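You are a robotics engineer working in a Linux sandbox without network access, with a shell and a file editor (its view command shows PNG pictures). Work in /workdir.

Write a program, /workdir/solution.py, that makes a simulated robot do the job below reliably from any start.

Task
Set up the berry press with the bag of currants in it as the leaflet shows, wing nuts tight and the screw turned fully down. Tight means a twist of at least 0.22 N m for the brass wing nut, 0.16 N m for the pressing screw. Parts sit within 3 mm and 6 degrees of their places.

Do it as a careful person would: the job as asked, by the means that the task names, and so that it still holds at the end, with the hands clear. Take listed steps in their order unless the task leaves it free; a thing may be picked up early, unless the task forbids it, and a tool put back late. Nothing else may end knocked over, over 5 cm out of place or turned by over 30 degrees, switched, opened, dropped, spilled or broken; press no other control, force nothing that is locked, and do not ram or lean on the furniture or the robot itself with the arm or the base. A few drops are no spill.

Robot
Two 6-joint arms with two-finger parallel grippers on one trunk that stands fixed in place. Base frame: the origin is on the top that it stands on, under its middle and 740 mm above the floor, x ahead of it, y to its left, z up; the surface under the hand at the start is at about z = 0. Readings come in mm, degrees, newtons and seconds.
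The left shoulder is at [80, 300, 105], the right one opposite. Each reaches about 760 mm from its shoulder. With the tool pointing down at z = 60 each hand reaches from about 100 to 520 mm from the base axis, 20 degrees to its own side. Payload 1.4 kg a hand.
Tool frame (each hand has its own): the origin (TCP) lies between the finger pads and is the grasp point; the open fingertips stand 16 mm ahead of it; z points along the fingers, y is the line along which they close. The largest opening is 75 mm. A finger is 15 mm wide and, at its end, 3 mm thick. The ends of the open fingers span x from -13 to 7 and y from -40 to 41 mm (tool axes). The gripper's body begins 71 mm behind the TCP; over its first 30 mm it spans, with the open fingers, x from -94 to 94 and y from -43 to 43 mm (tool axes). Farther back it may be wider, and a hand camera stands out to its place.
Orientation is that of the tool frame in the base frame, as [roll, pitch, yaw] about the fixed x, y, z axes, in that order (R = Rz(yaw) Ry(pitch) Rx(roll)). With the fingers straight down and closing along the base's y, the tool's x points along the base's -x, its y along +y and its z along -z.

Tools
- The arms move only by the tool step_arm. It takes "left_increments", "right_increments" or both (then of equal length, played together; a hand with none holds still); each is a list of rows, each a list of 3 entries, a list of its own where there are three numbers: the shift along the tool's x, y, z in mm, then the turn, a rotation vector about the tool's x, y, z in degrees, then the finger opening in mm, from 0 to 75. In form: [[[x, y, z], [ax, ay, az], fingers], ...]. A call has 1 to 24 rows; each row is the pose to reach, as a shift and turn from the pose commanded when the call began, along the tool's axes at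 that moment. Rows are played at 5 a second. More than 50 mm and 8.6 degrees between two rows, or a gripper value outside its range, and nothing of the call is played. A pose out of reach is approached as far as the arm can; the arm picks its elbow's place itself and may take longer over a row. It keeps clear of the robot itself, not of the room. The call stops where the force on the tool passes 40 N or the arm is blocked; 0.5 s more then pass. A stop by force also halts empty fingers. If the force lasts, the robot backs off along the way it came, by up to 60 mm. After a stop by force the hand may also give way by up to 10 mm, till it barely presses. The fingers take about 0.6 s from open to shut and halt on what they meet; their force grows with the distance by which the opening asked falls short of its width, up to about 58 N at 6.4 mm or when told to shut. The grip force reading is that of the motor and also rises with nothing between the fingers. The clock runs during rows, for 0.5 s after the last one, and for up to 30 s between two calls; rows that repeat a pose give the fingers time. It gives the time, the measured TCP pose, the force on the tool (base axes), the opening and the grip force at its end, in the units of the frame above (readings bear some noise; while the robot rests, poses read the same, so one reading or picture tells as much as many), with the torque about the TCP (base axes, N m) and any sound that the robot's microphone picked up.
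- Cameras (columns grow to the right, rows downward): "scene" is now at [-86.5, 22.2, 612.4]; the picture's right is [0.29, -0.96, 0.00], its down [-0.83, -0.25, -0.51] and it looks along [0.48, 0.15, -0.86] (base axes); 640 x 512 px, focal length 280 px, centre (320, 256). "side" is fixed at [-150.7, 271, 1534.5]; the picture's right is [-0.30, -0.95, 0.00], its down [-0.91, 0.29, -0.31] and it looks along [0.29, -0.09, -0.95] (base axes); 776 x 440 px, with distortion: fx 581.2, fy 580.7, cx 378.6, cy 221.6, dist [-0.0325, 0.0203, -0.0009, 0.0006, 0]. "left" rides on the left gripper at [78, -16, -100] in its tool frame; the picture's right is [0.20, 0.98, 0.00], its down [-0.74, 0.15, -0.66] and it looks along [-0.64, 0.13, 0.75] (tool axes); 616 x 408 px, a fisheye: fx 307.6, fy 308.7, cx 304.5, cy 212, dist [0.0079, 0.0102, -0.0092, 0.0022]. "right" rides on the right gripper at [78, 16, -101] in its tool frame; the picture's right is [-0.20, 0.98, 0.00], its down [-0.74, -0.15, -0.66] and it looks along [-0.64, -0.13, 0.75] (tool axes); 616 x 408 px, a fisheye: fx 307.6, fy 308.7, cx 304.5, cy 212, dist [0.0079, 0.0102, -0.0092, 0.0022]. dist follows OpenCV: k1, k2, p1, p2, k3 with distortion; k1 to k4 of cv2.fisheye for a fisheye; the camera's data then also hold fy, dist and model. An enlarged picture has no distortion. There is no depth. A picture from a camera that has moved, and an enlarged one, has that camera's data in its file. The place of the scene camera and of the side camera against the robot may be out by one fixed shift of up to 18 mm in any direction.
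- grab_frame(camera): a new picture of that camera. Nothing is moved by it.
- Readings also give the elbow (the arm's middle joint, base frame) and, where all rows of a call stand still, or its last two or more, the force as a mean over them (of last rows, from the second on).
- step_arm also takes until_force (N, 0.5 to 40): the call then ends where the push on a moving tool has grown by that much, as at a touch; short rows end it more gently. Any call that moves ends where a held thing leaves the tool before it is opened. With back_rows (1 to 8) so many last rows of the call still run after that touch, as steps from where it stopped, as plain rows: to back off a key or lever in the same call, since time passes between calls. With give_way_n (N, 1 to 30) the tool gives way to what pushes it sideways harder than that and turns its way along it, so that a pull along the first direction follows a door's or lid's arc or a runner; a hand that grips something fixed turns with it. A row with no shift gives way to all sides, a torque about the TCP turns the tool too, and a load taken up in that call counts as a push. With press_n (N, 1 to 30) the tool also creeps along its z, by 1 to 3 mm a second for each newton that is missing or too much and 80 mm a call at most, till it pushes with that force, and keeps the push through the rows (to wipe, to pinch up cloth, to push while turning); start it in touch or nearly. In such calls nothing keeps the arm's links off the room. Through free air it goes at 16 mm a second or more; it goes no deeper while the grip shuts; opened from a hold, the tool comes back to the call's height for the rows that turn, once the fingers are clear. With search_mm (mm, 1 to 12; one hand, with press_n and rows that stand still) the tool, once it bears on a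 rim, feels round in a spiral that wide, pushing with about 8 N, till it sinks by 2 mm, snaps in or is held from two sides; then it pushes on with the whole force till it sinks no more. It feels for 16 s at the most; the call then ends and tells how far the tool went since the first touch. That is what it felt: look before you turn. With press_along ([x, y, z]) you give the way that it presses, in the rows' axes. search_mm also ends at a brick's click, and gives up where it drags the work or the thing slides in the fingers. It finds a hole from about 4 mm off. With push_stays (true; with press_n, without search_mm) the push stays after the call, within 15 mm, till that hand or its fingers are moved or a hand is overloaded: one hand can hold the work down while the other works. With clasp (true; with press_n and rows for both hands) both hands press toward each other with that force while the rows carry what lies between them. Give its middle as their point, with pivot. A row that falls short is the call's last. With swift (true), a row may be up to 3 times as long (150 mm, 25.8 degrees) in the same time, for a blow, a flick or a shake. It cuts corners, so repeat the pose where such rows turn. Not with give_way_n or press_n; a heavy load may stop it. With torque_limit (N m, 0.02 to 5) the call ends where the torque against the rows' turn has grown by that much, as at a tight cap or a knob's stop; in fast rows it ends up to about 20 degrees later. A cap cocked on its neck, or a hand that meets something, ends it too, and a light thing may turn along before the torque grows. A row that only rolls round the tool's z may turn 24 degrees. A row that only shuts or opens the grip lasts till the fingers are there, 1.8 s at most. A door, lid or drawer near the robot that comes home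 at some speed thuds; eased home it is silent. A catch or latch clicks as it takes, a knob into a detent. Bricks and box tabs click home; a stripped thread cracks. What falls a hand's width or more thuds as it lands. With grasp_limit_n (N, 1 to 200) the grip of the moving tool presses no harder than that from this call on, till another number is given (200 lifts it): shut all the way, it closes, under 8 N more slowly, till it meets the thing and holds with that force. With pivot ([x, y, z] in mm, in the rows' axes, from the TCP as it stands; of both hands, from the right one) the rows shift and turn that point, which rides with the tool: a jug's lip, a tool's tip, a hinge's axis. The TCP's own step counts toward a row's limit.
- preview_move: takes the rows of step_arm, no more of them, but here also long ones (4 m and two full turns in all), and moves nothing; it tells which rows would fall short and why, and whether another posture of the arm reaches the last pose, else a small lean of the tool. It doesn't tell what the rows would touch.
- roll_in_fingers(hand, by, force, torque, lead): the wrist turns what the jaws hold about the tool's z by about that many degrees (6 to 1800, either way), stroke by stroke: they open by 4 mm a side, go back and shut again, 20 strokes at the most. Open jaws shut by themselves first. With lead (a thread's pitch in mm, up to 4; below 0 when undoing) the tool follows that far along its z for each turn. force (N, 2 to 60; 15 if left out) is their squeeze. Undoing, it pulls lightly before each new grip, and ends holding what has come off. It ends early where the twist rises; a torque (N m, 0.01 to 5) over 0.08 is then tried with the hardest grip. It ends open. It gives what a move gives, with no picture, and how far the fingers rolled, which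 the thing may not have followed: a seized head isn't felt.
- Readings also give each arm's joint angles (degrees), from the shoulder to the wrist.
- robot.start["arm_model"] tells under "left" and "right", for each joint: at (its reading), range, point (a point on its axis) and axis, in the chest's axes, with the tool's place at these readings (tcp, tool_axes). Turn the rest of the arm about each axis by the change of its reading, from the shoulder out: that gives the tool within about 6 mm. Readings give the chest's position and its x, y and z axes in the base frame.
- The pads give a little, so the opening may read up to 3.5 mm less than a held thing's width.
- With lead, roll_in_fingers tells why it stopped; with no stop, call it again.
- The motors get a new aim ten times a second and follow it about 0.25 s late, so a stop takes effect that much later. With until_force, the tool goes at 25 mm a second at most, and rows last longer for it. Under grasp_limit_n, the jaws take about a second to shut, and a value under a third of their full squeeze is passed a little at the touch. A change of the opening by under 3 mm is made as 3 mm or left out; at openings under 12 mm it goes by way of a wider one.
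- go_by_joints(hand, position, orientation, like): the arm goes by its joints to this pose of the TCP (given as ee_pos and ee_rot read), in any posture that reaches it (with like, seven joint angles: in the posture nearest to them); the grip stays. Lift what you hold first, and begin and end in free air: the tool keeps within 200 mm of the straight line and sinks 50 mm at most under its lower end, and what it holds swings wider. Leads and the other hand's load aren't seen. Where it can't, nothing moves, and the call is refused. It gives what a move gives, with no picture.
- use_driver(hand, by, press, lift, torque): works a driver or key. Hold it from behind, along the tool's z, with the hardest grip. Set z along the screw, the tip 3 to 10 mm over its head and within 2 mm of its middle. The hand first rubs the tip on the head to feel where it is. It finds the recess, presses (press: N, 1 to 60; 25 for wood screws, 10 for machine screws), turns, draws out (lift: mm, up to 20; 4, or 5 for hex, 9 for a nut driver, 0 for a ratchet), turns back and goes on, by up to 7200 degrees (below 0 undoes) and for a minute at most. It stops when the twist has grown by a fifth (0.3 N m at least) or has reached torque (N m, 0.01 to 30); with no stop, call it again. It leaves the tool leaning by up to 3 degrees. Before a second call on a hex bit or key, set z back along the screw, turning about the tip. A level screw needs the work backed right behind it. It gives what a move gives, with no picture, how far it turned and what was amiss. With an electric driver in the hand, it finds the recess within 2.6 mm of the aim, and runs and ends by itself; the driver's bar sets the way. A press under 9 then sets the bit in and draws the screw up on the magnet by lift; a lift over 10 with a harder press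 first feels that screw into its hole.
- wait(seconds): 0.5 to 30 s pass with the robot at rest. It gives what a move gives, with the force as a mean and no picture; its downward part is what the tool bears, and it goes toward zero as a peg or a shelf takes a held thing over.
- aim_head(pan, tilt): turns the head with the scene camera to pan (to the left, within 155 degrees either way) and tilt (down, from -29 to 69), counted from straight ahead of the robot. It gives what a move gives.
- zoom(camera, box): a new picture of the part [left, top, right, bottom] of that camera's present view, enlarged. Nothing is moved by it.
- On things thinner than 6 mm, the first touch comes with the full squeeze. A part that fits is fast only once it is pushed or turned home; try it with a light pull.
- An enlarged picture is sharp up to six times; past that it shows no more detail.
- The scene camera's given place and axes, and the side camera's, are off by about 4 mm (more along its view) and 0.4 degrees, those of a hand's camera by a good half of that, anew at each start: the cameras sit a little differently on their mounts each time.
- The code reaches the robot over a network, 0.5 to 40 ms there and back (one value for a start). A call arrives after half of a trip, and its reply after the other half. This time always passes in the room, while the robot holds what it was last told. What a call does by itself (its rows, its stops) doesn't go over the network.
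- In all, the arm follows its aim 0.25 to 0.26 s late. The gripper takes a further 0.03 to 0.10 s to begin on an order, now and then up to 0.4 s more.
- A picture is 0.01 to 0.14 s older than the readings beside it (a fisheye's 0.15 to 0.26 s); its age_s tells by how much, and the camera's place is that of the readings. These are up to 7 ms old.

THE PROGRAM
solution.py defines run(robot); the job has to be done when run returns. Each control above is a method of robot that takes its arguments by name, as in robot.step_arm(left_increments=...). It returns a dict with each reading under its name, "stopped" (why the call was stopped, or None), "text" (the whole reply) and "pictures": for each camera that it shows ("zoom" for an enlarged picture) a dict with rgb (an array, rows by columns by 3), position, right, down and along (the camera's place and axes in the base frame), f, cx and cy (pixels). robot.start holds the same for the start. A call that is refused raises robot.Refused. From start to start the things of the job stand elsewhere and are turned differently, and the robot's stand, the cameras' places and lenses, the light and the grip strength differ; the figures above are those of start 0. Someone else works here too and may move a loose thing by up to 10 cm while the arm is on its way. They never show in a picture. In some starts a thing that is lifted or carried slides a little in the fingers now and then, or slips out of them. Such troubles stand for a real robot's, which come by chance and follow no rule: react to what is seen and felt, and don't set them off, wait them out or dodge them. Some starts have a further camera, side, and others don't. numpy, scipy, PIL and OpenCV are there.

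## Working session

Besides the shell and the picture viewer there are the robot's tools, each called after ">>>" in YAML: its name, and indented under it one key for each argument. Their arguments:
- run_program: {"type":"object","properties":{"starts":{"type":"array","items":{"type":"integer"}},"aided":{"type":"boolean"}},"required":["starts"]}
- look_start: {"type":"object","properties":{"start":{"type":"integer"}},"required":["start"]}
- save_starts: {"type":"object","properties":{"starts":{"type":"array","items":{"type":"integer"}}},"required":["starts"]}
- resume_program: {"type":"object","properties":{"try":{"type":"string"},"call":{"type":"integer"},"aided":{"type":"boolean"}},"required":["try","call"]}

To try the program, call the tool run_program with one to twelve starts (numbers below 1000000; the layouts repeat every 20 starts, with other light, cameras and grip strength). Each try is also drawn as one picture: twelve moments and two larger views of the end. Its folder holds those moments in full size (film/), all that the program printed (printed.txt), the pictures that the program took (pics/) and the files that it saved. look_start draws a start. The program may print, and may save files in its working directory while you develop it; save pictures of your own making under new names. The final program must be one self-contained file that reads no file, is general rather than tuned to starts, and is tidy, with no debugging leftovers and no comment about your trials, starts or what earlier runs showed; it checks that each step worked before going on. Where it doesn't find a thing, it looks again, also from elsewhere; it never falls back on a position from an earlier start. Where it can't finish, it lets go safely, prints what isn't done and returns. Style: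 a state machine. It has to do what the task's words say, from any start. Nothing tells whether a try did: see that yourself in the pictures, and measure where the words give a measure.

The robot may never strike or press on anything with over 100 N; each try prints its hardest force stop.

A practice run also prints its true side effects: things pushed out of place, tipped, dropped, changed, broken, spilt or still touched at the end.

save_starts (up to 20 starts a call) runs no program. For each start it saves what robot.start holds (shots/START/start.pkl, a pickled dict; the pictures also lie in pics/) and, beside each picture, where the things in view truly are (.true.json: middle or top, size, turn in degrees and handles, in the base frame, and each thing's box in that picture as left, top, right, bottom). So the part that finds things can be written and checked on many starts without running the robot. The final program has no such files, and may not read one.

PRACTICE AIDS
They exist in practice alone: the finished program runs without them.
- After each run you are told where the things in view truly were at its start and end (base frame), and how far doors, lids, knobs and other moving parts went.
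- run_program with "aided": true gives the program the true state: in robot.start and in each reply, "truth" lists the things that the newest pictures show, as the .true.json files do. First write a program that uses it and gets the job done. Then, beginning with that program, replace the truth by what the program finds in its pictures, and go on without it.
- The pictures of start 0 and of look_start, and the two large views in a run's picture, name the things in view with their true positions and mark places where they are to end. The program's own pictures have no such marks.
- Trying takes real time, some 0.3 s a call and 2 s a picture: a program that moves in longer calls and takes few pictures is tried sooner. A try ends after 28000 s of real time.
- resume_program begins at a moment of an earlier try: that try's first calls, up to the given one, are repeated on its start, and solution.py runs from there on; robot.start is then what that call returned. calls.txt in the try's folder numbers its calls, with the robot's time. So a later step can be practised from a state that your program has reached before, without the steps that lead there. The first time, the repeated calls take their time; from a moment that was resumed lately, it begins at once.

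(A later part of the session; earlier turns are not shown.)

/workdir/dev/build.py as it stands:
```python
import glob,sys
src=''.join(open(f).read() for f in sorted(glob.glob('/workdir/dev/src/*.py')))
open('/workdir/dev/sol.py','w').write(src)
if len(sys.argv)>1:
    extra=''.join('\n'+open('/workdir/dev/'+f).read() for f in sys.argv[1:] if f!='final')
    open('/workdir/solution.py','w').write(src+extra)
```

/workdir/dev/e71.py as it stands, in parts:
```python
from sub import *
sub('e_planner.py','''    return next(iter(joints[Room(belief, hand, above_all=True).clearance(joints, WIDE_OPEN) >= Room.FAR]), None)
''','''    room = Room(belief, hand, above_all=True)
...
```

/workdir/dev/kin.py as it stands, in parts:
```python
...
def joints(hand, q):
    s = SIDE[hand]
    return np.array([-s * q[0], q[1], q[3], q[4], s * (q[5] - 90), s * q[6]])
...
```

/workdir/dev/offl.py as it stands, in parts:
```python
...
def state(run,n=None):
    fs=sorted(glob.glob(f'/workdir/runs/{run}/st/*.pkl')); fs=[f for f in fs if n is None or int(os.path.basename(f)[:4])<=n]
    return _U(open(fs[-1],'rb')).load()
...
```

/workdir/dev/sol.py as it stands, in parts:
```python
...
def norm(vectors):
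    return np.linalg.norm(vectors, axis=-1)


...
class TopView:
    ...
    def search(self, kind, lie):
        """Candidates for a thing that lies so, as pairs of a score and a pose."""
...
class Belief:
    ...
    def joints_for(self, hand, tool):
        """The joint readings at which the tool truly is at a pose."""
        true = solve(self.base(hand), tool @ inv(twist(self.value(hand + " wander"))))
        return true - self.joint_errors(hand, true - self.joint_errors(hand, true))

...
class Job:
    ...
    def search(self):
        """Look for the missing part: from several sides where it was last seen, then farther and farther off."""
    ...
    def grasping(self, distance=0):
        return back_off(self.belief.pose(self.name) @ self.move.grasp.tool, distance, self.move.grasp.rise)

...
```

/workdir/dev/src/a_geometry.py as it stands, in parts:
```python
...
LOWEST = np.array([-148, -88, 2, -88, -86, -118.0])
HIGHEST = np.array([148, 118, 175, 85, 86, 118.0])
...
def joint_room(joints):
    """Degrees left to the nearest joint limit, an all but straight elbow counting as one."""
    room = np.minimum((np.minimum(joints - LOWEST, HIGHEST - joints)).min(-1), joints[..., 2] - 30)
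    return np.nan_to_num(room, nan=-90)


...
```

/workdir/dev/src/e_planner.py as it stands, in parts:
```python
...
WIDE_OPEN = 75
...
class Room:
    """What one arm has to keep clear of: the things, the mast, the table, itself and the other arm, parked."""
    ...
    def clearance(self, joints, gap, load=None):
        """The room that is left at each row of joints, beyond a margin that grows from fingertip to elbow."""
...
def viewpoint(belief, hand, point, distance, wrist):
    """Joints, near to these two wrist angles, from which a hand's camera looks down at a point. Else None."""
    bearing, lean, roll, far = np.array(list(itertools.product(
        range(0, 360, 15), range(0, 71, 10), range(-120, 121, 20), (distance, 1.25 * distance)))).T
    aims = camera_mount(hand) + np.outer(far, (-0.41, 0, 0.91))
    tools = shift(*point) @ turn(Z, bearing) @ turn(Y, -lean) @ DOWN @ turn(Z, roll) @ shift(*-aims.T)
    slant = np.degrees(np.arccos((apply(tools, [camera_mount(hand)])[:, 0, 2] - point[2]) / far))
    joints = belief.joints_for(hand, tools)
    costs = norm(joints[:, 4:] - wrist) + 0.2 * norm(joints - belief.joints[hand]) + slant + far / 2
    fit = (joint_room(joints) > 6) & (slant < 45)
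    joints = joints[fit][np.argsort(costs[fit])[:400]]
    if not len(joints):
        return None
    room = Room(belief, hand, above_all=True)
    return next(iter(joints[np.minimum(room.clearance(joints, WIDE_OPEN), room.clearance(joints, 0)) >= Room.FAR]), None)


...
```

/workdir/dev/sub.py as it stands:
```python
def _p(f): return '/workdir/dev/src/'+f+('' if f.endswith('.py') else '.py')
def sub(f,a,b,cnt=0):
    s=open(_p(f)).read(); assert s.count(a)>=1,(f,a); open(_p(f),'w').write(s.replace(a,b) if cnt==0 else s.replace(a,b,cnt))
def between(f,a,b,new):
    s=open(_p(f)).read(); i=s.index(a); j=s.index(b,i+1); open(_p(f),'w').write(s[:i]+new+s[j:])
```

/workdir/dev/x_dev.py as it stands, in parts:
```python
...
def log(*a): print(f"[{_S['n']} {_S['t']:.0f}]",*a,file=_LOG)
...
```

```bash
cd /workdir/dev; export OMP_NUM_THREADS=1; cat > e72.py <<'E'
from sub import *
sub('e_planner.py','''    return next(iter(joints[np.minimum(room.clearance(joints, WIDE_OPEN), room.clearance(joints, 0)) >= Room.FAR]), None)
''','''    clearance = np.minimum(room.clearance(joints, WIDE_OPEN), room.clearance(joints, 0))
    return next(iter(joints[clearance >= Room.FAR]), None)
''')
E
python3 e72.py; cat > hc.py <<'E'
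import sys,glob,re,numpy as np
for f in sorted(glob.glob('/workdir/runs/0*_start*/log.txt')):
    r=f.split('/')[-2]
    if not int(sys.argv[1])<=int(r[:3])<=int(sys.argv[2]): continue
    st=''
    for l in open(f):
        if m:=re.search(r'== (\w+) \| (.*) wall',l): st=m[1]; what=m[2][:30]
        elif m:=re.search(r'> step_arm.* F (\S+) (\S+) (\S+) M',l):
            F=np.array(m.groups(),float)
            if st not in('fit','wind','stir','tighten_screw','tighten_nut','set_down') and (np.linalg.norm(F)>float(sys.argv[3]) or 'force on the tool' in l or 'blocked' in l):
                print(r,st,what,re.sub(r'\s+',' ',l).replace('step_arm ','')[:150])
E
python3 hc.py 36 52 14 | cut -c1-190 | head -60
```

```text
038_start50 grasp right nut nut 1  [487 715] > r 4r 0.2 -0.3 22.6 | 1.5 0.0 0.6 g53 @ 226.1 -57.5 52.7 F -15.8 5.4 35.0 M 0.65 -0.78 0.42 gap 53.2 0.1 
038_start50 grasp right nut nut 1  [489 716] > r 7r 2.1 1.0 33.2 | 2.9 -0.2 0.7 g53 @ 226.1 -58.9 54.5 F -0.6 0.7 3.9 M -0.03 -0.06 -0.04 gap 53.8 0.1 stopped in row 2 (right hand): the
038_start50 shove right nut nut 1  [499 743] > l 24r -34.1 -93.9 39.4 | -0.3 -0.2 0.4 g0 until_force=16 @ 247.8 -15.4 13.9 F -0.2 0.4 1.4 M 0.05 0.04 0.02 gap 0.0 27.1 stopped in row 5 
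038_start50 shove right nut nut 1  [518 796] > l 24r -33.8 -94.4 39.1 | -0.2 -0.2 0.4 g0 until_force=16 @ 250.3 -15.2 16.5 F 2.5 -2.6 -0.4 M 0.12 0.01 0.02 gap 0.0 26.7 stopped in row 5
038_start50 shove right nut nut 1  [566 942] > l 24r -33.9 -93.6 38.7 | -0.3 -0.3 0.6 g0 until_force=16 @ 247.5 -14.3 14.6 F 0.1 -0.9 -0.9 M 0.10 0.02 0.02 gap 0.0 4.3 stopped in row 5 
038_start50 shove right nut nut 1  [584 994] > l 24r -32.3 -94.1 38.6 | -0.4 -0.5 0.6 g0 until_force=16 @ 249.9 -15.8 16.6 F -0.4 -1.0 0.3 M 0.02 -0.04 0.06 gap 0.0 4.9 stopped in row 4
038_start50 shove right nut nut 1  [602 1046] > l 24r -33.5 -93.3 39.3 | -0.4 -0.4 0.3 g0 until_force=16 @ 246.3 -15.9 16.6 F -1.1 -0.9 0.5 M 0.07 0.01 0.03 gap 0.0 4.9 stopped in row 5
038_start50 grasp right nut nut 1  [617 1090] > r 5r 3.8 4.4 25.6 | 14.3 -5.8 -0.2 g53 @ 231.8 -59.0 49.6 F -10.9 0.1 26.3 M 0.50 -0.68 0.16 gap 53.2 0.0 
038_start50 grasp right nut nut 1  [619 1091] > r 7r 4.8 5.9 31.3 | -1.5 1.0 -1.4 g53 @ 232.7 -57.2 54.0 F -6.6 -3.1 15.8 M 0.35 -0.42 0.10 gap 53.5 0.0 stopped in row 3 (right hand): t
038_start50 recover right nut nut 1  [620 1092] > r 1r 0.0 0.0 -0.0 | 0.0 0.0 0.0 g74 @ 225.2 -60.1 53.0 F -12.0 -0.8 17.2 M 0.36 -0.65 0.16 gap 72.8 0.1 
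038_start50 shove right nut nut 1  [629 1118] > l 24r -33.5 -93.8 38.7 | -0.3 -0.3 0.4 g0 until_force=16 @ 247.5 -14.7 14.7 F 1.1 -1.9 -0.7 M 0.06 0.02 0.02 gap 0.0 4.6 stopped in row 5
038_start50 grasp right nut nut 1  [645 1162] > r 4r 1.3 -0.9 23.5 | 1.3 0.1 -1.8 g53 @ 224.8 -55.9 58.6 F -3.7 -2.0 4.2 M 0.10 -0.18 0.11 gap 53.5 0.1 stopped in row 4 (right hand): th
038_start50 grasp right nut nut 1  [654 1188] > r 4r -0.7 -0.9 18.8 | -0.1 -0.8 -0.6 g53 @ 230.2 -63.8 47.7 F -7.5 -0.1 14.8 M 0.42 -0.40 0.17 gap 53.2 0.0 
038_start50 grasp right nut nut 1  [656 1189] > r 6r -6.9 0.7 23.6 | -0.2 -1.4 0.3 g53 @ 233.2 -69.4 44.6 F -4.1 -1.1 8.4 M 0.14 -0.15 0.08 gap 53.5 0.1 stopped in row 5 (right hand): t
038_start50 grasp right nut nut 1  [667 1218] > l 5r -0.9 1.1 22.2 | 0.1 0.0 0.4 g53 @ 232.3 -42.1 39.4 F -10.5 -8.7 30.6 M -0.16 -0.96 -0.17 gap 52.6 0.1 
038_start50 grasp right nut nut 1  [669 1219] > l 5r 0.3 0.8 18.7 | 0.1 1.4 0.9 g53 @ 231.5 -44.4 46.3 F -5.1 -0.4 14.6 M -0.10 -0.42 -0.11 gap 53.2 0.1 stopped in row 3 (left hand): th
038_start50 recover right nut nut 1  [670 1220] > l 1r 0.0 0.0 -0.0 | 0.0 0.0 0.0 g73 @ 227.0 -46.9 45.1 F -6.9 -1.3 12.4 M 0.00 -0.43 -0.14 gap 72.5 0.0 
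038_start50 shove right nut nut 1  [679 1246] > l 24r -34.8 -96.4 41.5 | -0.4 -0.3 0.4 g0 until_force=16 @ 247.6 -14.8 15.3 F 1.4 -1.8 -0.4 M 0.07 0.00 0.03 gap 0.0 29.6 stopped in row 
038_start50 grasp right nut nut 1  [699 1299] > l 5r 0.7 -0.9 22.8 | 0.4 0.2 0.6 g53 @ 234.7 -43.6 39.4 F -9.3 -9.0 33.1 M -0.17 -0.96 -0.18 gap 53.2 0.1 
038_start50 grasp right nut nut 1  [701 1300] > l 5r 0.5 -0.3 20.2 | -3.6 12.0 -4.8 g53 @ 234.8 -46.0 46.6 F -2.6 -6.0 14.3 M -0.06 -0.42 -0.07 gap 53.5 0.0 stopped in row 3 (left hand)
038_start50 recover right nut nut 1  [702 1301] > l 1r 0.0 0.0 0.0 | 0.0 0.0 0.0 g74 @ 230.8 -47.0 45.1 F -4.6 -6.5 13.8 M 0.01 -0.52 -0.14 gap 73.1 0.1 
038_start50 shove right nut nut 1  [711 1327] > r 24r -34.4 95.5 45.0 | 0.3 0.1 -0.1 g0 until_force=16 @ 244.8 -81.4 22.2 F -1.1 -0.4 1.3 M -0.05 0.02 -0.08 gap 0.0 41.8 stopped in row 
038_start51 grasp back pin pin 2  [390 645] > r 2r -2.8 3.5 3.2 | -1.1 -1.3 -0.1 g29 @ 457.7 -331.0 25.7 F -0.7 6.8 13.8 M 0.07 -0.30 0.08 gap 28.7 0.9 
038_start51 grasp back pin pin 2  [392 646] > r 2r -2.7 3.5 2.5 | -0.9 -1.2 0.1 g29 @ 457.9 -331.6 25.0 F 0.2 7.1 15.6 M 0.07 -0.38 0.09 gap 28.7 1.0 
038_start51 grasp back pin pin 2  [394 648] > r 3r 0.0 0.0 0.0 | 0.0 0.0 0.0 g0 grasp_limit_n=60 @ 455.2 -334.6 25.7 F -3.2 2.3 14.2 M 0.03 -0.20 -0.31 gap 8.2 59.6 
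038_start51 grasp back pin pin 2  [480 835] > r 3r -2.2 4.0 6.7 | -1.2 -4.1 0.2 g29 @ 479.3 -346.8 22.8 F -1.3 7.0 13.8 M -0.03 -0.37 0.06 gap 29.3 0.6 
038_start51 grasp back pin pin 2  [482 837] > r 3r -6.6 2.3 8.3 | -3.3 0.9 -1.6 g29 @ 481.7 -349.5 22.6 F -4.5 5.9 21.9 M 0.06 -0.53 0.21 gap 29.3 1.2 
038_start51 recover back pin pin 2  [484 838] > r 2r 1.5 -0.7 -1.0 | 0.3 0.5 -0.0 g29 @ 481.9 -349.5 23.1 F -3.8 5.6 19.3 M 0.11 -0.40 0.14 gap 29.3 1.4 
038_start51 recover back pin pin 2  [485 839] > r 1r 0.0 0.0 0.0 | 0.0 0.0 0.0 g49 @ 478.0 -351.6 21.5 F -3.9 3.1 16.0 M -0.08 -0.44 0.16 gap 49.2 0.5 
038_start51 shove back pin pin 2  [493 861] > r 14r 15.0 -53.4 2.5 | -0.7 0.2 0.1 g0 until_force=16 @ 490.5 -352.3 29.4 F 1.0 1.1 1.9 M 0.06 -0.07 -0.02 gap 0.0 36.3 stopped in row 13 
038_start51 grasp back pin pin 2  [547 976] > r 2r 0.7 1.3 1.1 | -0.4 -0.1 0.2 g29 @ 486.8 -278.0 17.5 F -6.2 3.0 14.9 M -0.11 -0.34 0.03 gap 28.3 0.1 
038_start51 grasp back pin pin 2  [549 977] > r 3r 0.0 0.0 0.0 | 0.0 0.0 0.0 g0 grasp_limit_n=60 @ 487.3 -277.8 19.2 F -3.2 -0.8 -0.9 M 0.02 0.00 -0.01 gap 0.0 41.3 stopped in row 1 (r
038_start51 grasp back pin pin 2  [644 1182] > r 2r -2.2 0.5 5.4 | 0.4 2.7 0.1 g29 @ 469.5 -488.1 34.0 F -8.8 0.3 17.0 M -1.93 0.96 -0.48 gap 28.3 0.0 
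038_start51 grasp back pin pin 2  [646 1183] > r 4r -8.3 -1.7 6.5 | -2.5 13.1 1.3 g29 @ 466.2 -493.1 57.9 F -2.1 -4.7 13.8 M -1.35 0.66 -0.04 gap 28.1 0.0 stopped in row 4 (right hand)
038_start51 recover back pin pin 2  [647 1184] > r 1r 0.0 0.0 0.0 | 0.0 0.0 0.0 g48 @ 470.9 -494.7 62.5 F -0.3 -6.8 17.0 M -1.94 0.86 0.20 gap 47.5 0.1 
038_start52 grasp right half half 1  [194 337] > l 5r -7.2 -4.5 17.8 | -0.2 0.1 0.1 g22 @ 386.6 408.6 46.4 F -7.9 -5.6 17.0 M -1.72 1.38 -0.41 gap 22.1 0.0 
038_start52 grasp right half half 1  [196 338] > l 2r 0.3 -1.6 1.3 | 0.0 0.0 -0.6 g22 @ 386.9 410.2 46.8 F -4.7 -6.4 12.5 M -1.20 1.01 -0.21 gap 22.1 0.1 
038_start52 grasp right half half 1  [200 340] > l 2r -1.8 -2.7 1.1 | 0.7 -0.6 -0.1 g22 @ 386.1 411.5 45.6 F -8.6 -5.6 20.9 M -2.26 1.68 -0.49 gap 21.9 0.0 
038_start52 grasp bag bag  [495 714] > l 6r 16.6 -5.1 19.9 | 1.0 2.4 -0.1 g37 @ 352.0 44.1 132.1 F -2.6 2.4 15.0 M 0.16 -0.16 -0.01 gap 36.2 0.2 
038_start52 grasp bag bag  [497 715] > l 3r 10.2 -2.9 2.5 | 1.0 2.5 -0.4 g37 @ 352.6 43.3 130.0 F -2.7 2.3 17.4 M 0.21 -0.26 -0.05 gap 36.2 0.3 
038_start52 grasp bag bag  [499 717] > l 3r 11.0 -2.6 0.4 | 1.2 2.4 -0.6 g37 @ 352.7 45.4 127.0 F -0.8 0.4 19.5 M 0.30 -0.35 0.05 gap 36.3 1.4 
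038_start52 grasp bag bag  [501 718] > l 3r 10.6 -3.1 -0.3 | 0.9 2.6 -0.5 g37 @ 351.5 45.7 124.6 F -0.3 -0.1 18.9 M 0.24 -0.40 0.01 gap 36.3 1.5 
038_start52 recover bag bag  [503 719] > l 2r -1.5 0.4 0.3 | -0.1 -0.3 0.1 g37 @ 352.1 44.9 124.6 F -0.7 0.8 18.9 M 0.21 -0.42 -0.01 gap 36.3 1.2 
038_start52 recover bag bag  [504 720] > l 1r 0.0 0.0 0.0 | 0.0 0.0 0.0 g56 @ 346.6 41.0 124.2 F -1.0 -1.7 18.3 M 0.30 -0.46 0.06 gap 56.3 0.5 
038_start53 grasp back pin pin 1  [391 576] > r 2r -0.0 -0.9 1.4 | 0.0 0.1 -0.1 g29 @ 198.8 -187.3 24.1 F 4.4 -10.1 16.4 M -0.48 0.23 0.22 gap 28.8 0.1 
038_start53 grasp back pin pin 1  [393 577] > r 2r -0.3 -0.9 1.0 | 0.1 0.0 -0.1 g29 @ 197.0 -187.8 23.1 F 4.2 -12.2 19.3 M -0.56 0.24 0.24 gap 28.8 0.1 
038_start53 search yoke yoke  [496 708] > r 10r 110.9 8.5 -20.0 | 12.3 9.5 -11.2 g0 @ 340.5 -140.7 189.3 F -6.5 3.9 24.9 M -0.24 0.05 -0.04 gap 0.0 42.5 
038_start53 search yoke yoke  [497 709] > r 1r 0.0 0.0 0.0 | 0.0 0.0 0.0 g75 @ 327.2 -111.3 189.8 F -15.7 13.6 30.4 M -1.10 -0.33 -0.13 gap 73.5 0.1 
038_start53 finish right nut nut 1  [696 997] > l 1r 0.0 -0.0 0.0 | 0.0 0.0 0.0 g75 @ 206.8 207.4 35.8 F -6.6 -0.2 13.0 M -1.50 0.16 -0.73 gap 74.4 0.1 
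038_start55 grasp back pin pin 1  [285 464] > r 5r -4.3 1.2 18.7 | 0.3 -0.1 -0.4 g29 @ 194.7 -206.9 18.3 F -1.8 -7.7 21.7 M -2.46 -0.71 -0.29 gap 28.3 0.0 
038_start55 grasp back pin pin 1  [287 465] > r 2r -0.6 -1.5 3.3 | -1.3 -1.4 0.9 g29 @ 194.8 -205.1 16.6 F 0.2 -17.7 21.9 M -1.23 -0.45 -0.22 gap 28.7 0.0 
038_start55 grasp back pin pin 1  [289 466] > r 2r -0.4 -1.4 1.3 | 0.8 -0.2 0.7 g29 @ 194.2 -204.8 15.8 F 0.7 -19.1 24.1 M -1.17 -0.43 -0.19 gap 28.7 0.1 
038_start55 grasp back pin pin 1  [291 467] > r 2r -0.2 -1.2 0.4 | 0.5 -0.3 0.3 g29 @ 193.9 -204.6 15.5 F 0.6 -23.3 25.3 M -0.79 -0.46 -0.31 gap 28.7 0.1 
038_start55 grasp back pin pin 1  [293 469] > r 3r 0.0 0.0 0.0 | 0.0 0.0 0.0 g0 grasp_limit_n=60 @ 196.2 -202.9 15.1 F 1.8 -8.3 17.6 M -1.28 -0.23 0.08 gap 13.3 52.8 
039_start56 grasp back pin pin 1  [313 492] > l 2r -0.0 0.2 2.7 | -0.2 -0.4 0.2 g29 @ 274.4 -154.8 25.2 F -5.6 6.1 12.1 M 0.11 -0.11 0.14 gap 28.8 0.0 
039_start56 grasp back pin pin 1  [315 493] > l 2r -0.1 0.3 2.7 | -0.2 -0.2 0.2 g29 @ 274.5 -154.4 24.7 F -5.8 0.6 17.3 M 0.24 -0.15 0.12 gap 28.8 0.2 
039_start56 grasp back pin pin 1  [317 495] > l 3r 0.0 0.0 -0.0 | 0.0 0.0 0.0 g0 grasp_limit_n=60 @ 274.9 -155.9 24.5 F -6.0 2.0 15.1 M 0.18 -0.02 0.00 gap 13.3 59.5 
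039_start57 grasp back pin pin 2  [313 418] > l 5r -7.2 -0.7 16.9 | -0.0 0.3 0.6 g29 @ 192.5 237.1 29.1 F -0.4 11.1 23.6 M 2.14 -2.16 1.03 gap 28.0 0.0 
039_start57 grasp back pin pin 2  [315 419] > l 3r -2.6 0.3 6.4 | -0.2 0.3 0.2 g29 @ 193.0 237.0 31.0 F 1.6 4.2 14.0 M 1.28 -1.25 0.42 gap 28.4 0.0 stopped in row 3 (left hand): the fo
040_start74 leave screw screw  [805 1164] > l 9r 30.1 38.3 2.5 | 4.6 20.3 24.2 g0 @ 315.0 97.0 226.4 F -2.3 -0.1 15.5 M 0.06 0.02 0.04 gap 0.0 15.9 
```

```bash
cd /workdir/dev; export OMP_NUM_THREADS=1; python3 hc.py 40 52 12.5 | cut -c1-175 | head -40; ./cf call=482; python3 build.py x_dev.py
```

```text
040_start74 leave screw screw  [805 1164] > l 9r 30.1 38.3 2.5 | 4.6 20.3 24.2 g0 @ 315.0 97.0 226.4 F -2.3 -0.1 15.5 M 0.06 0.02 0.04 gap 0.0 15.9 
043_start82 grasp yoke yoke  [305 350] > l 4r -16.6 0.6 -18.6 | 0.0 0.0 0.0 g0 @ 408.6 -195.0 44.8 F -5.4 8.9 -7.7 M -0.07 -0.02 -0.02 gap 31.2 59.3 
047_start94 leave screw screw  [751 1100] > l 11r 32.2 44.9 4.0 | 8.8 21.2 17.4 g0 @ 323.0 104.3 225.1 F -3.4 4.6 15.3 M -0.13 -0.06 -0.11 gap 0.0 0.1 
050_start100 carry yoke yoke  [414 487] > r 21r -299.4 320.2 28.8 | -2.0 -1.0 -3.4 g0 @ 343.3 132.9 215.7 F -5.5 -7.5 -11.0 M 0.02 -0.04 0.06 gap 31.1 57.7 
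050_start103 grasp right nut nut 2  [663 936] > l 5r -8.0 -1.7 18.0 | 0.0 -0.0 0.8 g57 @ 217.1 213.3 19.7 F 6.6 6.0 27.4 M 3.24 -0.52 -0.62 gap 56.2 0.0 
050_start103 recover right nut nut 2  [666 939] > l 3r 10.9 1.4 0.0 | 0.0 3.4 -1.6 g0 @ 209.9 205.5 26.6 F 2.9 4.2 17.9 M 2.21 -0.55 -0.27 gap 29.2 53.8 
052_start107 carry right half half 1  [146 262] > r 24r 250.6 140.7 158.2 | -10.6 -55.8 -102.1 g0 @ 304.5 -346.0 118.4 F 4.0 0.5 -0.6 M -0.04 -0.02 -0.03 gap 5.9 55.7 stopped 
052_start107 search right half half 1  [153 277] > r 1r 0.0 0.0 -0.0 | 0.0 0.0 0.0 g75 @ 381.4 -183.3 178.9 F 8.5 -13.6 14.1 M 0.44 0.39 0.20 gap 72.9 0.1 
052_start110 leave screw screw  [792 1091] > r 8r 85.6 -32.7 -41.3 | 1.7 21.1 17.1 g0 @ 302.4 -96.7 220.9 F -1.1 -0.7 15.0 M -0.03 -0.16 -0.06 gap 0.0 0.1 
```

>>> resume_program:
  try: "052_start111"
  call: 482

```text
start 111: the program ran to its end; ended at 1317 s after 387 calls; force stops 0; side effects: none; picture: runs/053_start111/film.png
truly, at the start (base frame, mm): wooden drain grid middle [507.0, 290.0, 8.0], turned -93.0 degrees; stave basket half middle [140.0, 121.0, 45.0], turned -76.0 degrees; stave basket half middle [263.0, 377.0, 45.0], turned 37.0 degrees; brass-headed pin middle [245.0, -342.0, 47.0], turned -97.0 degrees; brass-headed pin middle [239.0, -398.0, 47.0], turned -97.0 degrees; tied bag of currants middle [441.0, 137.0, 37.0], turned -139.0 degrees; green pressing disc middle [297.0, -232.0, 14.0], turned -120.0 degrees; green yoke middle [459.0, -333.0, 9.0], turned -97.0 degrees; brass wing nut middle [139.0, -426.0, 11.0], turned -7.0 degrees; brass wing nut middle [289.0, -468.0, 11.0], turned -131.0 degrees; pressing screw middle [115.0, -90.0, 10.0], turned -92.0 degrees; pin holder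 middle [280.0, -375.0, 20.0], turned -97.0 degrees; must basin middle [640.0, 480.0, 43.0], turned -90.0 degrees; berry press leaflet middle [637.0, -40.0, 133.0], turned -86.0 degrees
truly, at the end (base frame, mm): wooden drain grid middle [300.0, 1.0, 38.0], turned -90.0 degrees; stave basket half middle [300.0, 27.0, 81.0], turned -89.0 degrees; stave basket half middle [300.0, -25.0, 81.0], turned 90.0 degrees; brass-headed pin middle [372.0, 1.0, 94.0], turned -59.0 degrees; brass-headed pin middle [229.0, 0.0, 94.0], turned -14.0 degrees; tied bag of currants middle [298.0, 2.0, 83.0], turned -152.0 degrees; green pressing disc middle [300.0, 0.0, 112.0], turned -89.0 degrees; green yoke middle [300.0, 1.0, 153.0], turned -90.0 degrees; brass wing nut middle [300.0, -100.0, 169.0], turned 21.0 degrees; brass wing nut middle [300.0, 100.0, 169.0], turned -130.0 degrees; pressing screw middle [300.0, 1.0, 170.0], turned 90.0 degrees
right nut: the right hand does not get to the nut
right nut: the nut does not go into its place
The press is set up.
done 11 {'right nut': 2} {} sim 1317 wall 730 calls 869 rss 208
```

```bash
cd /workdir/dev; export OMP_NUM_THREADS=1; W=170 ./lg 053_start111 497 575 'tint|sift'| head -90; W=170 ./lg 052_start110 788 798; grep -n "POST\|def press" -A0 src/b_shapes.py
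```

```text
[497 734] discover r nut 2 100.0 -600.0 0.0 FOUND 61.5 -462.1 11.0 tilt 0 1s
[498 738] >r 13r 35.3 -25.2 73.9 | 10.8 20.5 -86.7 g75 @ 74.2 -454.4 88.2 F -0.8 -1.4 0.7 M 0.05 -0.03 -0.02 gap 74.8 0.1 
[499 738] see r nut 2 OK q0.65 v0.98 inn 2.4 0.6 -0.1 -1.1 0.2 0.1 | at 59.9 -462.6 0.0
[500 743] >r 20r 12.7 16.5 -1.6 | -12.3 6.5 129.4 g75 @ 65.4 -436.2 89.3 F 0.8 -0.5 1.0 M -0.05 0.00 0.02 gap 74.8 0.0 
[501 743] see r nut 2 OK q0.74 v0.99 inn 0.3 -0.0 -0.3 -1.1 -1.4 -0.8 | at 59.9 -462.6 0.0
[501 743] == audit | right nut nut 2 wall 39
[502 749] >r 24r 341.4 -26.7 -108.9 | 15.1 32.4 170.4 g75 @ 331.5 -221.1 201.6 F -1.1 -0.4 -1.4 M 0.08 0.03 -0.03 gap 74.8 0.1 
[503 751] >r 8r -73.9 164.4 -69.0 | 0.8 -15.8 -50.7 g75 @ 260.1 -43.8 221.0 F -2.5 -4.1 -3.1 M 0.02 0.07 -0.01 gap 74.8 0.1 
[504 751] see r half 1 OK q0.63 v0.75 inn -0.2 0.8 0.4 0.1 0.1 -0.1 | press 0.6 0.9 35.8 0.2 -0.2 -89.7
[504 751] see r half 2 OK q0.61 v0.29 inn -0.3 -0.2 -0.1 0.1 0.4 -0.2 | press 0.3 0.9 36.0 0.1 -0.1 90.6
[504 751] see r pin 1 OK q0.55 v0.37 inn -0.3 0.2 1.4 0.7 -0.0 -1.0 | press -72.0 1.1 52.6 0.7 0.6 30.5
[504 751] see r pin 1 OK q0.55 v0.37 inn -0.3 0.2 1.4 0.7 -0.0 -1.0 | press -72.0 1.1 52.6 0.7 0.6 30.5
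[504 751] see r pin 2 OK q0.87 v0.43 inn 0.8 -0.5 -1.2 -1.8 0.7 -1.1 | press 72.0 1.2 53.3 -0.1 0.3 -0.0
[504 751] see r pin 2 OK q0.87 v0.43 inn 0.8 -0.5 -1.2 -1.8 0.7 -1.1 | press 72.0 1.2 53.3 -0.1 0.3 -0.0
[504 751] == plan | right nut nut 2 wall 46
[504 751] == approach | right nut nut 2 right lean 24 w21 cost 3.1 final True wall 46
[505 756] >r 19r 390.7 271.2 12.0 | 5.5 10.2 107.6 g39 @ 68.4 -447.3 68.2 F 0.4 0.9 1.2 M 0.03 0.05 -0.04 gap 38.6 0.1 right hand out of reach, approached as far as the a
[506 756] see r nut 2 OK q0.65 v1.03 inn -1.9 -0.9 -0.4 -0.2 -0.0 -0.2 | at 57.9 -462.9 0.0
[506 756] == grasp | right nut nut 2 wall 51
[507 758] >r 5r 15.6 -2.3 22.7 | 0.4 0.1 1.5 g39 @ 64.3 -446.8 41.7 F 0.0 0.8 0.6 M 0.03 0.00 0.00 gap 38.6 0.0 
[508 758] see r nut 2 OK q0.65 v0.99 inn 0.1 0.3 1.5 0.3 0.2 0.3 | at 58.4 -462.8 0.0
[509 759] >r 4r 4.0 -1.5 16.9 | -0.0 0.2 -0.1 g39 @ 65.9 -447.8 31.6 F -0.5 -0.1 1.3 M 0.03 0.01 0.04 gap 38.6 0.0 right hand out of reach, approached as far as the arm c
[510 759] see r nut 2 OK q0.65 v1.00 inn 0.5 0.4 0.3 0.2 -0.4 0.5 | at 58.5 -462.6 0.0
[511 760] >r 3r 1.9 -0.5 6.8 | -0.1 0.1 -0.1 g39 @ 65.9 -447.7 31.5 F -0.1 0.0 1.5 M 0.01 -0.01 0.04 gap 38.6 0.1 right hand out of reach, approached as far as the arm ca
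[512 760] see r nut 2 OK q0.66 v1.00 inn -0.1 0.0 0.1 0.2 -0.3 0.0 | at 58.4 -462.6 0.0
[513 761] >r 3r 1.8 -0.6 6.7 | -0.1 0.1 -0.1 g39 @ 65.9 -447.7 31.5 F -0.2 0.2 0.9 M -0.02 -0.01 0.01 gap 38.6 0.1 right hand out of reach, approached as far as the arm c
[514 761] see r nut 2 OK q0.64 v1.02 inn -0.1 -0.0 0.1 -0.0 -0.3 0.2 | at 58.3 -462.6 0.0
[515 762] >r 3r 1.8 -0.6 6.6 | -0.1 0.0 -0.2 g39 @ 65.9 -447.6 31.5 F -1.1 0.8 1.1 M 0.02 0.02 0.02 gap 38.6 0.1 right hand out of reach, approached as far as the arm can
[516 762] see r nut 2 OK q0.67 v1.01 inn -0.0 0.1 0.1 0.2 -0.1 0.1 | at 58.3 -462.6 0.0
[516 762] !! Trouble the right hand does not get to the nut
[516 762] == recover | right nut nut 2 wall 60
[517 763] >r 1r 0.0 0.0 0.0 g59 @ 66.3 -448.4 30.8 F -0.6 -0.3 1.3 M 0.00 -0.02 0.04 gap 58.7 0.1 
[518 764] >r 4r -5.9 0.6 -13.8 g59 @ 66.2 -449.4 44.6 F -0.6 0.6 -1.6 M -0.04 -0.04 0.02 gap 58.7 0.0 
[519 768] >r 16r 136.6 -300.9 -218.8 | 59.5 -13.5 93.6 g59 @ -214.6 -690.8 179.9 F -0.1 0.3 1.4 M 0.04 -0.03 0.01 gap 58.7 0.1 
[520 768] see s nut 2 NO | at 58.3 -462.6 0.0
[520 768] == hunt | right nut nut 2 wall 64
[520 768] == search | right nut nut 2 wall 64
[521 768] see s holder OK q0.73 v0.99 inn 0.3 0.3 -0.3 0.1 -0.4 -0.1 | at 280.1 -371.7 0.0
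[521 768] see s holder OK q0.73 v0.99 inn 0.1 0.2 -0.2 0.1 -0.4 -0.0 | at 280.1 -371.7 -0.0
[521 768] discover s nut 2 58.3 -462.6 0.0 NO 0s
[522 774] >l 24r 566.0 -451.1 -501.1 | 71.0 44.1 48.1 g75 @ 583.4 336.7 195.5 F 3.1 0.2 2.2 M 0.01 0.09 0.01 gap 75.0 0.0 
[523 778] >l 21r 731.6 -58.0 -272.5 | 1.0 77.6 26.2 g75 @ 71.2 -256.2 218.8 F -0.8 6.5 -2.6 M -0.04 -0.06 0.01 gap 75.0 0.0 
[524 778] see l holder OK q0.71 v0.56 inn -0.1 -2.5 0.6 -1.3 0.3 0.3 | at 279.9 -372.1 -0.0
[524 778] see l holder OK q0.70 v0.56 inn -0.7 -1.5 0.8 -1.1 0.3 -0.1 | at 280.2 -372.2 0.0
[524 778] discover l nut 2 58.3 -462.6 0.0 NO 0s
[525 784] >l 24r -267.9 421.7 -739.0 | -7.8 -96.4 -28.6 g75 @ 564.7 484.8 244.8 F 6.2 3.0 2.1 M -0.01 0.02 0.01 gap 75.0 0.0 
[526 789] >l 22r 23.2 579.0 -566.8 | -74.7 -27.4 -34.8 g75 @ -216.5 694.4 185.5 F 1.8 -2.2 -1.9 M 0.02 0.01 0.00 gap 75.0 0.1 
[527 792] >r 10r 272.2 113.5 -218.7 | -22.2 28.8 -18.2 g59 @ 76.7 -470.8 171.4 F -0.2 -1.8 1.2 M 0.01 0.02 -0.05 gap 58.7 0.1 
[528 792] >r 1r 0.0 0.0 0.0 g75 @ 76.1 -470.1 171.5 F 0.6 -1.3 1.2 M -0.03 0.01 -0.06 gap 74.8 0.1 
[529 792] discover r nut 2 100.0 -600.0 0.0 FOUND 60.8 -462.3 11.0 tilt 0 1s
[530 797] >r 13r 31.4 -21.2 73.4 | 10.6 21.0 -86.4 g75 @ 75.9 -455.2 90.8 F 1.6 -1.5 1.8 M 0.05 -0.06 -0.04 gap 74.8 0.1 
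[531 797] see r nut 2 OK q0.65 v0.98 inn 1.7 0.3 -0.1 -0.8 0.6 -0.0 | at 59.6 -462.5 0.0
[532 801] >r 19r 14.3 17.0 1.0 | -12.1 6.3 129.6 g75 @ 64.4 -438.3 91.1 F 0.3 -0.7 1.3 M 0.02 -0.01 0.02 gap 74.8 0.2 
[533 801] see r nut 2 OK q0.75 v1.00 inn 0.2 -0.0 0.2 -1.2 -0.9 -1.1 | at 59.6 -462.5 0.0
[533 801] == audit | right nut nut 2 wall 95
[534 807] >r 24r 345.1 -26.6 -104.5 | 14.1 33.2 170.5 g75 @ 333.2 -220.8 202.6 F -3.3 -2.5 -2.9 M 0.11 0.00 -0.02 gap 74.8 0.1 
[535 809] >r 8r -73.3 164.7 -69.5 | 0.9 -15.9 -50.6 g75 @ 265.1 -42.0 221.5 F -0.5 -2.3 -1.2 M 0.07 0.06 0.00 gap 74.8 0.1 
[536 809] see r half 1 OK q0.64 v0.74 inn -0.3 0.8 0.3 0.1 0.1 -0.1 | press 0.7 1.0 35.8 0.2 -0.2 -89.7
[536 809] see r half 2 OK q0.63 v0.26 inn -0.2 0.2 0.1 0.2 0.4 0.2 | press 0.3 0.9 36.0 0.1 -0.1 90.6
[536 809] see r pin 1 OK q0.70 v0.49 inn -0.9 0.1 3.2 1.6 -0.3 -0.3 | press -72.2 1.5 52.6 0.8 0.7 30.5
[536 809] see r pin 1 OK q0.70 v0.49 inn -0.9 0.1 3.2 1.6 -0.3 -0.3 | press -72.2 1.5 52.6 0.8 0.7 30.5
[536 809] see r pin 2 OK q0.73 v0.44 inn 0.6 0.1 -0.5 0.3 0.4 -0.5 | press 72.2 1.0 53.4 -0.1 0.3 -0.0
[536 809] see r pin 2 OK q0.73 v0.44 inn 0.6 0.1 -0.5 0.3 0.4 -0.5 | press 72.2 1.0 53.4 -0.1 0.3 -0.0
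[536 809] == plan | right nut nut 2 wall 102
[536 809] == approach | right nut nut 2 right lean 24 w21 cost 4.6 final True wall 103
[537 814] >r 18r 392.4 275.3 12.1 | 5.3 9.7 107.3 g39 @ 69.8 -447.8 67.6 F 1.1 -1.2 1.0 M 0.00 0.03 -0.07 gap 38.6 0.0 right hand out of reach, approached as far as the a
[538 814] see r nut 2 OK q0.69 v1.00 inn -0.1 -0.2 -0.5 -0.2 0.3 0.6 | at 59.3 -462.6 0.0
[538 814] == grasp | right nut nut 2 wall 108
[539 816] >r 5r 14.9 -1.6 22.2 | 0.8 -1.0 1.9 g39 @ 64.8 -446.2 42.3 F 1.9 0.6 0.3 M 0.04 0.03 -0.02 gap 38.6 0.0 
[540 816] see r nut 2 OK q0.66 v1.00 inn -1.1 -0.5 0.9 -0.5 -0.0 -0.3 | at 58.9 -462.8 0.0
[541 817] >r 5r 4.6 -2.3 17.4 | 0.3 0.0 0.4 g39 @ 66.0 -448.3 29.0 F -0.2 0.4 0.6 M 0.01 0.05 0.02 gap 38.6 0.1 right hand out of reach, approached as far as the arm can:
[542 817] see r nut 2 OK q0.62 v0.99 inn 0.3 -0.1 0.3 0.6 -0.0 0.3 | at 58.9 -462.9 0.0
[543 818] >r 2r 0.7 -0.5 4.8 | -0.1 0.0 0.7 g39 @ 67.2 -448.2 29.1 F -1.5 -2.4 2.2 M 0.02 -0.01 0.01 gap 38.6 0.1 right hand out of reach, approached as far as the arm ca
[544 818] see r nut 2 OK q0.63 v1.01 inn -0.4 0.3 0.8 0.4 0.1 -0.2 | at 58.9 -462.7 0.0
[545 819] >r 2r 1.6 -0.6 4.2 | -0.2 0.0 0.5 g39 @ 67.2 -448.2 29.1 F -1.6 -1.5 0.6 M 0.02 -0.01 0.01 gap 38.6 0.1 right hand out of reach, approached as far as the arm ca
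[546 819] see r nut 2 OK q0.63 v1.01 inn 0.1 0.0 -0.0 -0.1 -0.0 -0.0 | at 59.0 -462.7 0.0
[547 820] >r 2r 1.6 -0.6 4.2 | -0.1 0.0 0.5 g39 @ 67.2 -448.1 29.1 F -1.8 -2.2 0.8 M 0.00 0.02 0.03 gap 38.6 0.0 right hand out of reach, approached as far as the arm can
[548 820] see r nut 2 OK q0.64 v1.00 inn -0.1 0.1 0.2 -0.1 -0.1 -0.0 | at 59.0 -462.7 0.0
[549 821] >r 3r 0.0 0.0 0.0 g0 grasp_limit_n=60 @ 67.2 -448.9 28.7 F -0.2 0.5 0.9 M 0.04 0.02 0.00 gap 18.2 58.6 
[550 822] >r 4r -9.8 1.0 -23.0 g0 @ 66.2 -449.5 52.8 F 0.7 -0.4 -1.8 M -0.02 -0.01 -0.01 gap 18.2 58.6 
[551 822] see r nut 2 OK q0.49 v0.77 inn -2.2 -1.5 2.4 3.0 0.3 -2.9 | at 55.4 -464.4 26.1
[551 822] == carry | right nut nut 2 wall 120
[552 828] >r 23r -188.0 394.0 -74.6 | -20.4 2.9 -58.6 g0 @ 300.0 -106.4 211.0 F -2.9 -1.8 -3.6 M 0.04 -0.02 0.04 gap 18.2 58.6 
[553 828] see r press OK q0.70 v0.17 inn 0.1 -1.5 -0.8 -0.2 0.2 -0.3 | at 298.7 0.4 0.0
[553 828] see r nut 2 OK q0.46 v0.73 inn -1.7 -0.8 2.3 1.6 2.2 -1.0 | press -2.9 -97.3 194.5 -0.5 1.8 44.8
[553 828] == fit | right nut nut 2 wall 129
[554 829] >r 5r 5.5 -2.5 14.0 | 0.4 -1.8 -0.3 g0 @ 300.6 -109.3 198.3 F 0.5 0.1 6.1 M -0.07 0.05 -0.03 gap 18.2 58.8 
[555 829] see r press OK q0.67 v0.19 inn -0.3 0.9 0.3 0.0 -0.0 0.1 | at 298.8 0.4 0.0
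[555 829] see r nut 2 OK q0.48 v0.74 inn -0.6 -0.1 -0.0 1.7 0.3 -0.5 | press -1.9 -101.4 181.8 0.7 0.8 44.6
[556 831] >r 4r -1.2 -0.1 2.2 | 0.7 -0.4 -0.8 g0 @ 302.4 -106.9 197.6 F -2.7 -2.9 1.7 M 0.07 -0.01 0.05 gap 18.2 58.6 
[788 1085] >r 2r -0.3 -3.5 0.2 g0 @ 376.6 -21.0 206.7 F -11.7 4.7 -2.1 M 0.04 -0.11 0.04 gap 0.0 0.0 
[789 1087] >r 8r 13.9 52.5 -10.3 | 0.2 -0.1 0.2 g0 @ 353.7 -11.4 205.9 F -0.1 -1.3 -1.8 M 0.08 0.01 0.05 gap 0.0 0.0 
[789 1087] == leave | screw screw wall 1583
[790 1089] >r 5r -20.1 0.5 -24.9 g0 @ 352.9 -11.9 238.8 F -3.0 -3.4 -2.5 M 0.04 -0.03 0.05 gap 0.0 0.0 
[791 1089] see r press OK q0.83 v0.03 inn -1.6 1.0 -0.7 0.7 -0.5 -0.5 | at 349.6 -49.8 0.0
[791 1089] see r screw OK q0.69 v0.83 inn -1.0 -0.1 -0.5 -0.2 1.2 -3.0 | press 1.8 1.5 124.6 0.3 -1.1 45.2
[792 1091] >r 8r 85.6 -32.7 -41.3 | 1.7 21.1 17.1 g0 @ 302.4 -96.7 220.9 F -1.1 -0.7 15.0 M -0.03 -0.16 -0.06 gap 0.0 0.1 
[793 1093] >r 1r 0.0 0.0 0.0 g75 @ 302.2 -96.2 222.3 F -2.4 0.2 -2.8 M 0.03 0.01 -0.01 gap 75.0 0.1 
[794 1093] see r press OK q0.69 v0.42 inn 1.1 -1.3 -0.4 -0.1 -0.1 -0.1 | at 349.6 -49.8 0.0
[794 1093] see r half 1 OK q0.58 v0.26 inn 0.0 -0.5 -1.0 0.2 0.1 -0.4 | press -0.1 0.2 35.8 0.1 -0.3 90.2
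[794 1093] see r half 2 OK q0.61 v0.65 inn 0.0 -0.1 -0.2 0.1 0.2 -0.1 | press 0.2 0.1 35.9 0.1 -0.2 -90.6
[794 1093] see r pin 1 OK q0.83 v0.19 inn -0.1 -0.2 -0.2 0.0 -0.3 0.7 | press 71.3 -0.1 53.0 0.5 0.2 15.0
[794 1093] see r pin 1 OK q0.83 v0.19 inn -0.1 -0.2 -0.2 0.0 -0.3 0.7 | press 71.3 -0.1 53.0 0.5 0.2 15.0
[794 1093] see r pin 2 OK q0.53 v0.75 inn 1.3 0.1 -2.8 -0.2 0.7 1.2 | press -71.7 0.7 52.6 0.1 -0.4 44.7
[794 1093] see r pin 2 OK q0.53 v0.75 inn 1.3 0.1 -2.8 -0.2 0.7 1.2 | press -71.7 0.7 52.6 0.1 -0.4 44.7
[794 1093] see r screw OK q0.68 v0.88 inn 0.1 -0.0 0.2 0.6 0.5 -0.3 | press 1.7 1.4 124.9 0.3 -0.9 45.1
[794 1093] == plan | END screw wall 1593
[794 1093] == finish | END screw wall 1593
[795 1100] >r 24r 624.9 -387.2 -222.2 | 70.2 -20.6 122.5 g75 @ -126.8 -729.0 196.5 F 1.4 3.5 -1.4 M 0.03 -0.05 -0.02 gap 75.0 0.0 
[796 1101] >r 3r 1.1 -88.6 7.3 | 7.0 -0.9 7.1 g75 @ -209.8 -695.9 188.8 F 3.5 3.8 -2.0 M 0.03 0.01 -0.06 gap 75.0 0.2 
[796 1101] FINAL {'grid': '0.1 -0.5 29.4 0.4 1.0 -179.4', 'left half': '-0.2 0.3 35.8 0.1 -0.3 90.1', 'right half': '0.1 0.1 35.9 0.1 -0.2 -90.6', 'front pin': '-71.8 0.7
82:POST_SPACING, POST_TOP, POST_SHOULDER = 100, 176.2, 143.9
--
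91:def press_solids():
--
99:                   lathe([(0, 9.7), (12.8, 9.7), (12.8, 41.3), (8.8, 41.3), (8.8, POST_SHOULDER), (5.8, POST_SHOULDER),
100:                          (5.8, POST_TOP), (0, POST_TOP)], shift(0, side * POST_SPACING))]
--
136:        solids += [tube(6.4, 13.9, 0, YOKE_EYE, end @ shift(0, POST_SPACING), 32),
```

```bash
cd /workdir/dev; export OMP_NUM_THREADS=1; grep -h "out of reach" /workdir/runs/053_start111/log.txt | sed 's/.*@//' | cut -c1-330 | head -5; grep -c "out of reach" /workdir/runs/0[45]*/log.txt | grep -v ":0" | sed 's/.workdir.runs.//;s/.log.txt//' | tr '\n' ' '; grep -h "out of reach" /workdir/runs/0[45]*/log.txt | sed 's/.*approached as far as the arm can//' | sed 's/[0-9.]\+/N/g' | cut -c1-140 | sort | uniq -c | sort -rn | head; cat > t67.py <<'E'
from offl import *
j=state('053_start111',506); b=j.belief; h='right'
R=Room(b,h,[j.name])
for d in (40,18,6,0):
    q=b.joints_for(h,j.grasping(d)); print(d,q.round(1),joint_room(q).round(1),R.clearance(q[None],39).round(1))
print(LOWEST,HIGHEST)
j=state('053_start111',516); print(j.belief.joints[h], j.rig.reply['right_joint angles'] if j.rig.reply else None)
E
python3 t67.py; grep -n "def joint_room" -A6 src/a_geometry.py;  grep -n "def arm_balls" -A32 src/*.py
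```

```text
 68.4 -447.3 68.2 F 0.4 0.9 1.2 M 0.03 0.05 -0.04 gap 38.6 0.1  right hand out of reach, approached as far as the arm can: row 18 (row 18: the arm would meet the robot's body; short by 4.0 mm and 1.0 degrees)
 65.9 -447.8 31.6 F -0.5 -0.1 1.3 M 0.03 0.01 0.04 gap 38.6 0.0  right hand out of reach, approached as far as the arm can: row 3 (row 3: the arm would meet the robot's body; short by 6.0 mm and 0.0 degrees)
 65.9 -447.7 31.5 F -0.1 0.0 1.5 M 0.01 -0.01 0.04 gap 38.6 0.1  right hand out of reach, approached as far as the arm can: row 1 (row 1: the arm would meet the robot's body; short by 4.0 mm and 0.0 degrees)
 65.9 -447.7 31.5 F -0.2 0.2 0.9 M -0.02 -0.01 0.01 gap 38.6 0.1  right hand out of reach, approached as far as the arm can: row 2 (row 2: the arm would meet the robot's body; short by 6.0 mm and 0.0 degrees)
 65.9 -447.6 31.5 F -1.1 0.8 1.1 M 0.02 0.02 0.02 gap 38.6 0.1  right hand out of reach, approached as far as the arm can: row 1 (row 1: the arm would meet the robot's body; short by 4.0 mm and 0.0 degrees)
040_start71:1 040_start78:1 041_start76:5 041_start81:8 043_start84:1 046_start91:1 050_start101:4 050_start102:10 050_start104:1 053_start111:10      23 : row N (row N: the arm would meet the robot's body; short by N mm and N degrees)
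     17 : row N (row N: joint N at its end (N is at the shoulder); short by N mm and N degrees)
      2 : row N (row N: the arm can't take that pose from this posture; short by N mm and N degrees)
40 [-100.4  -27.3  138.5   69.2   23.3   85.1] 15.8 [20.8]
18 [-98.8 -26.3 143.   63.   23.2  83.4] 22.0 [17.5]
6 [-98.  -25.4 145.3  59.5  23.2  82.5] 25.5 [9.6]
0 [-97.6 -24.9 146.4  57.7  23.1  82.1] 27.3 [3.7]
[-148.  -88.    2.  -88.  -86. -118.] [148. 118. 175.  85.  86. 118.]
[-97.77 -25.64 144.92  60.18  23.33  82.59] [-97.8, -25.6, 0.0, 144.9, 60.2, 66.7, -82.6]
139:def joint_room(joints):
140-    """Degrees left to the nearest joint limit, an all but straight elbow counting as one."""
141-    room = np.minimum((np.minimum(joints - LOWEST, HIGHEST - joints)).min(-1), joints[..., 2] - 30)
142-    return np.nan_to_num(room, nan=-90)
143-
144-
145-def gravity_torques(joints):
src/a_geometry.py:161:def arm_balls(hand, gap):
src/a_geometry.py-162-    """Balls that cover an arm: for each link, rows of x, y, z and radius."""
src/a_geometry.py-163-    def chain(start, end, count):
src/a_geometry.py-164-        return np.linspace(start, end, count)
src/a_geometry.py-165-
src/a_geometry.py-166-    tool = [chain((-44, 0, -166, 34), (-44, 0, -100, 34), 4), chain((-30, 0, -125, 10), (*camera_mount(hand), 10), 8),
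src/a_geometry.py-167-            [(*camera_mount(hand), 19)]]
src/a_geometry.py-168-    tool += [chain((x, -36, -80, 15), (x, 36, -80, 15), 5) for x in (-80, -56, -32, -8)]
src/a_geometry.py-169-    tool.append(chain((-78, -24, -63, 15), (-78, 24, -63, 15), 4))
src/a_geometry.py-170-    for side in (1, -1):
src/a_geometry.py-171-        for z, back, radius, count in ((13.5, -5, 2, 4), (8, -9, 2.5, 4), (1, -14, 3.5, 4), (-8, -20, 5, 4),
src/a_geometry.py-172-                                       (-20, -30, 7, 4), (-35, -42, 9.5, 4), (-52, -52, 12, 4), (-68, -62, 14, 4)):
src/a_geometry.py-173-            y = side * (gap / 2 + radius)
src/a_geometry.py-174-            tool.append(chain((10 - radius, y, z, radius), (back, y, z, radius), count))
src/a_geometry.py-175-    return {0: chain((0, 0, -70, 48), (10, 0, 0, 52), 3), 1: chain((0, 0, 40, 44), (0, 0, UPPER_ARM, 48), 7),
src/a_geometry.py-176-            2: chain((20, 0, 50, 44), (FOREARM, 0, FOREARM_RISE, 42), 7),
src/a_geometry.py-177-            3: np.array([(0, 0, -40, 42), (55, 0, -70, 38), (55, 0, -35, 38)]), 6: np.vstack(tool)}
src/a_geometry.py-178-
src/a_geometry.py-179-
src/a_geometry.py-180-def balls_at(hand, gap, frames):
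src/a_geometry.py-181-    """The centres and radii of an arm's balls, the tool's coming last."""
src/a_geometry.py-182-    balls = arm_balls(hand, round(gap))
src/a_geometry.py-183-    centres = np.concatenate([apply(frames[link], rows[:, :3]) for link, rows in balls.items()], -2)
src/a_geometry.py-184-    return centres, np.concatenate([rows[:, 3] for rows in balls.values()])
src/a_geometry.py-185-
```

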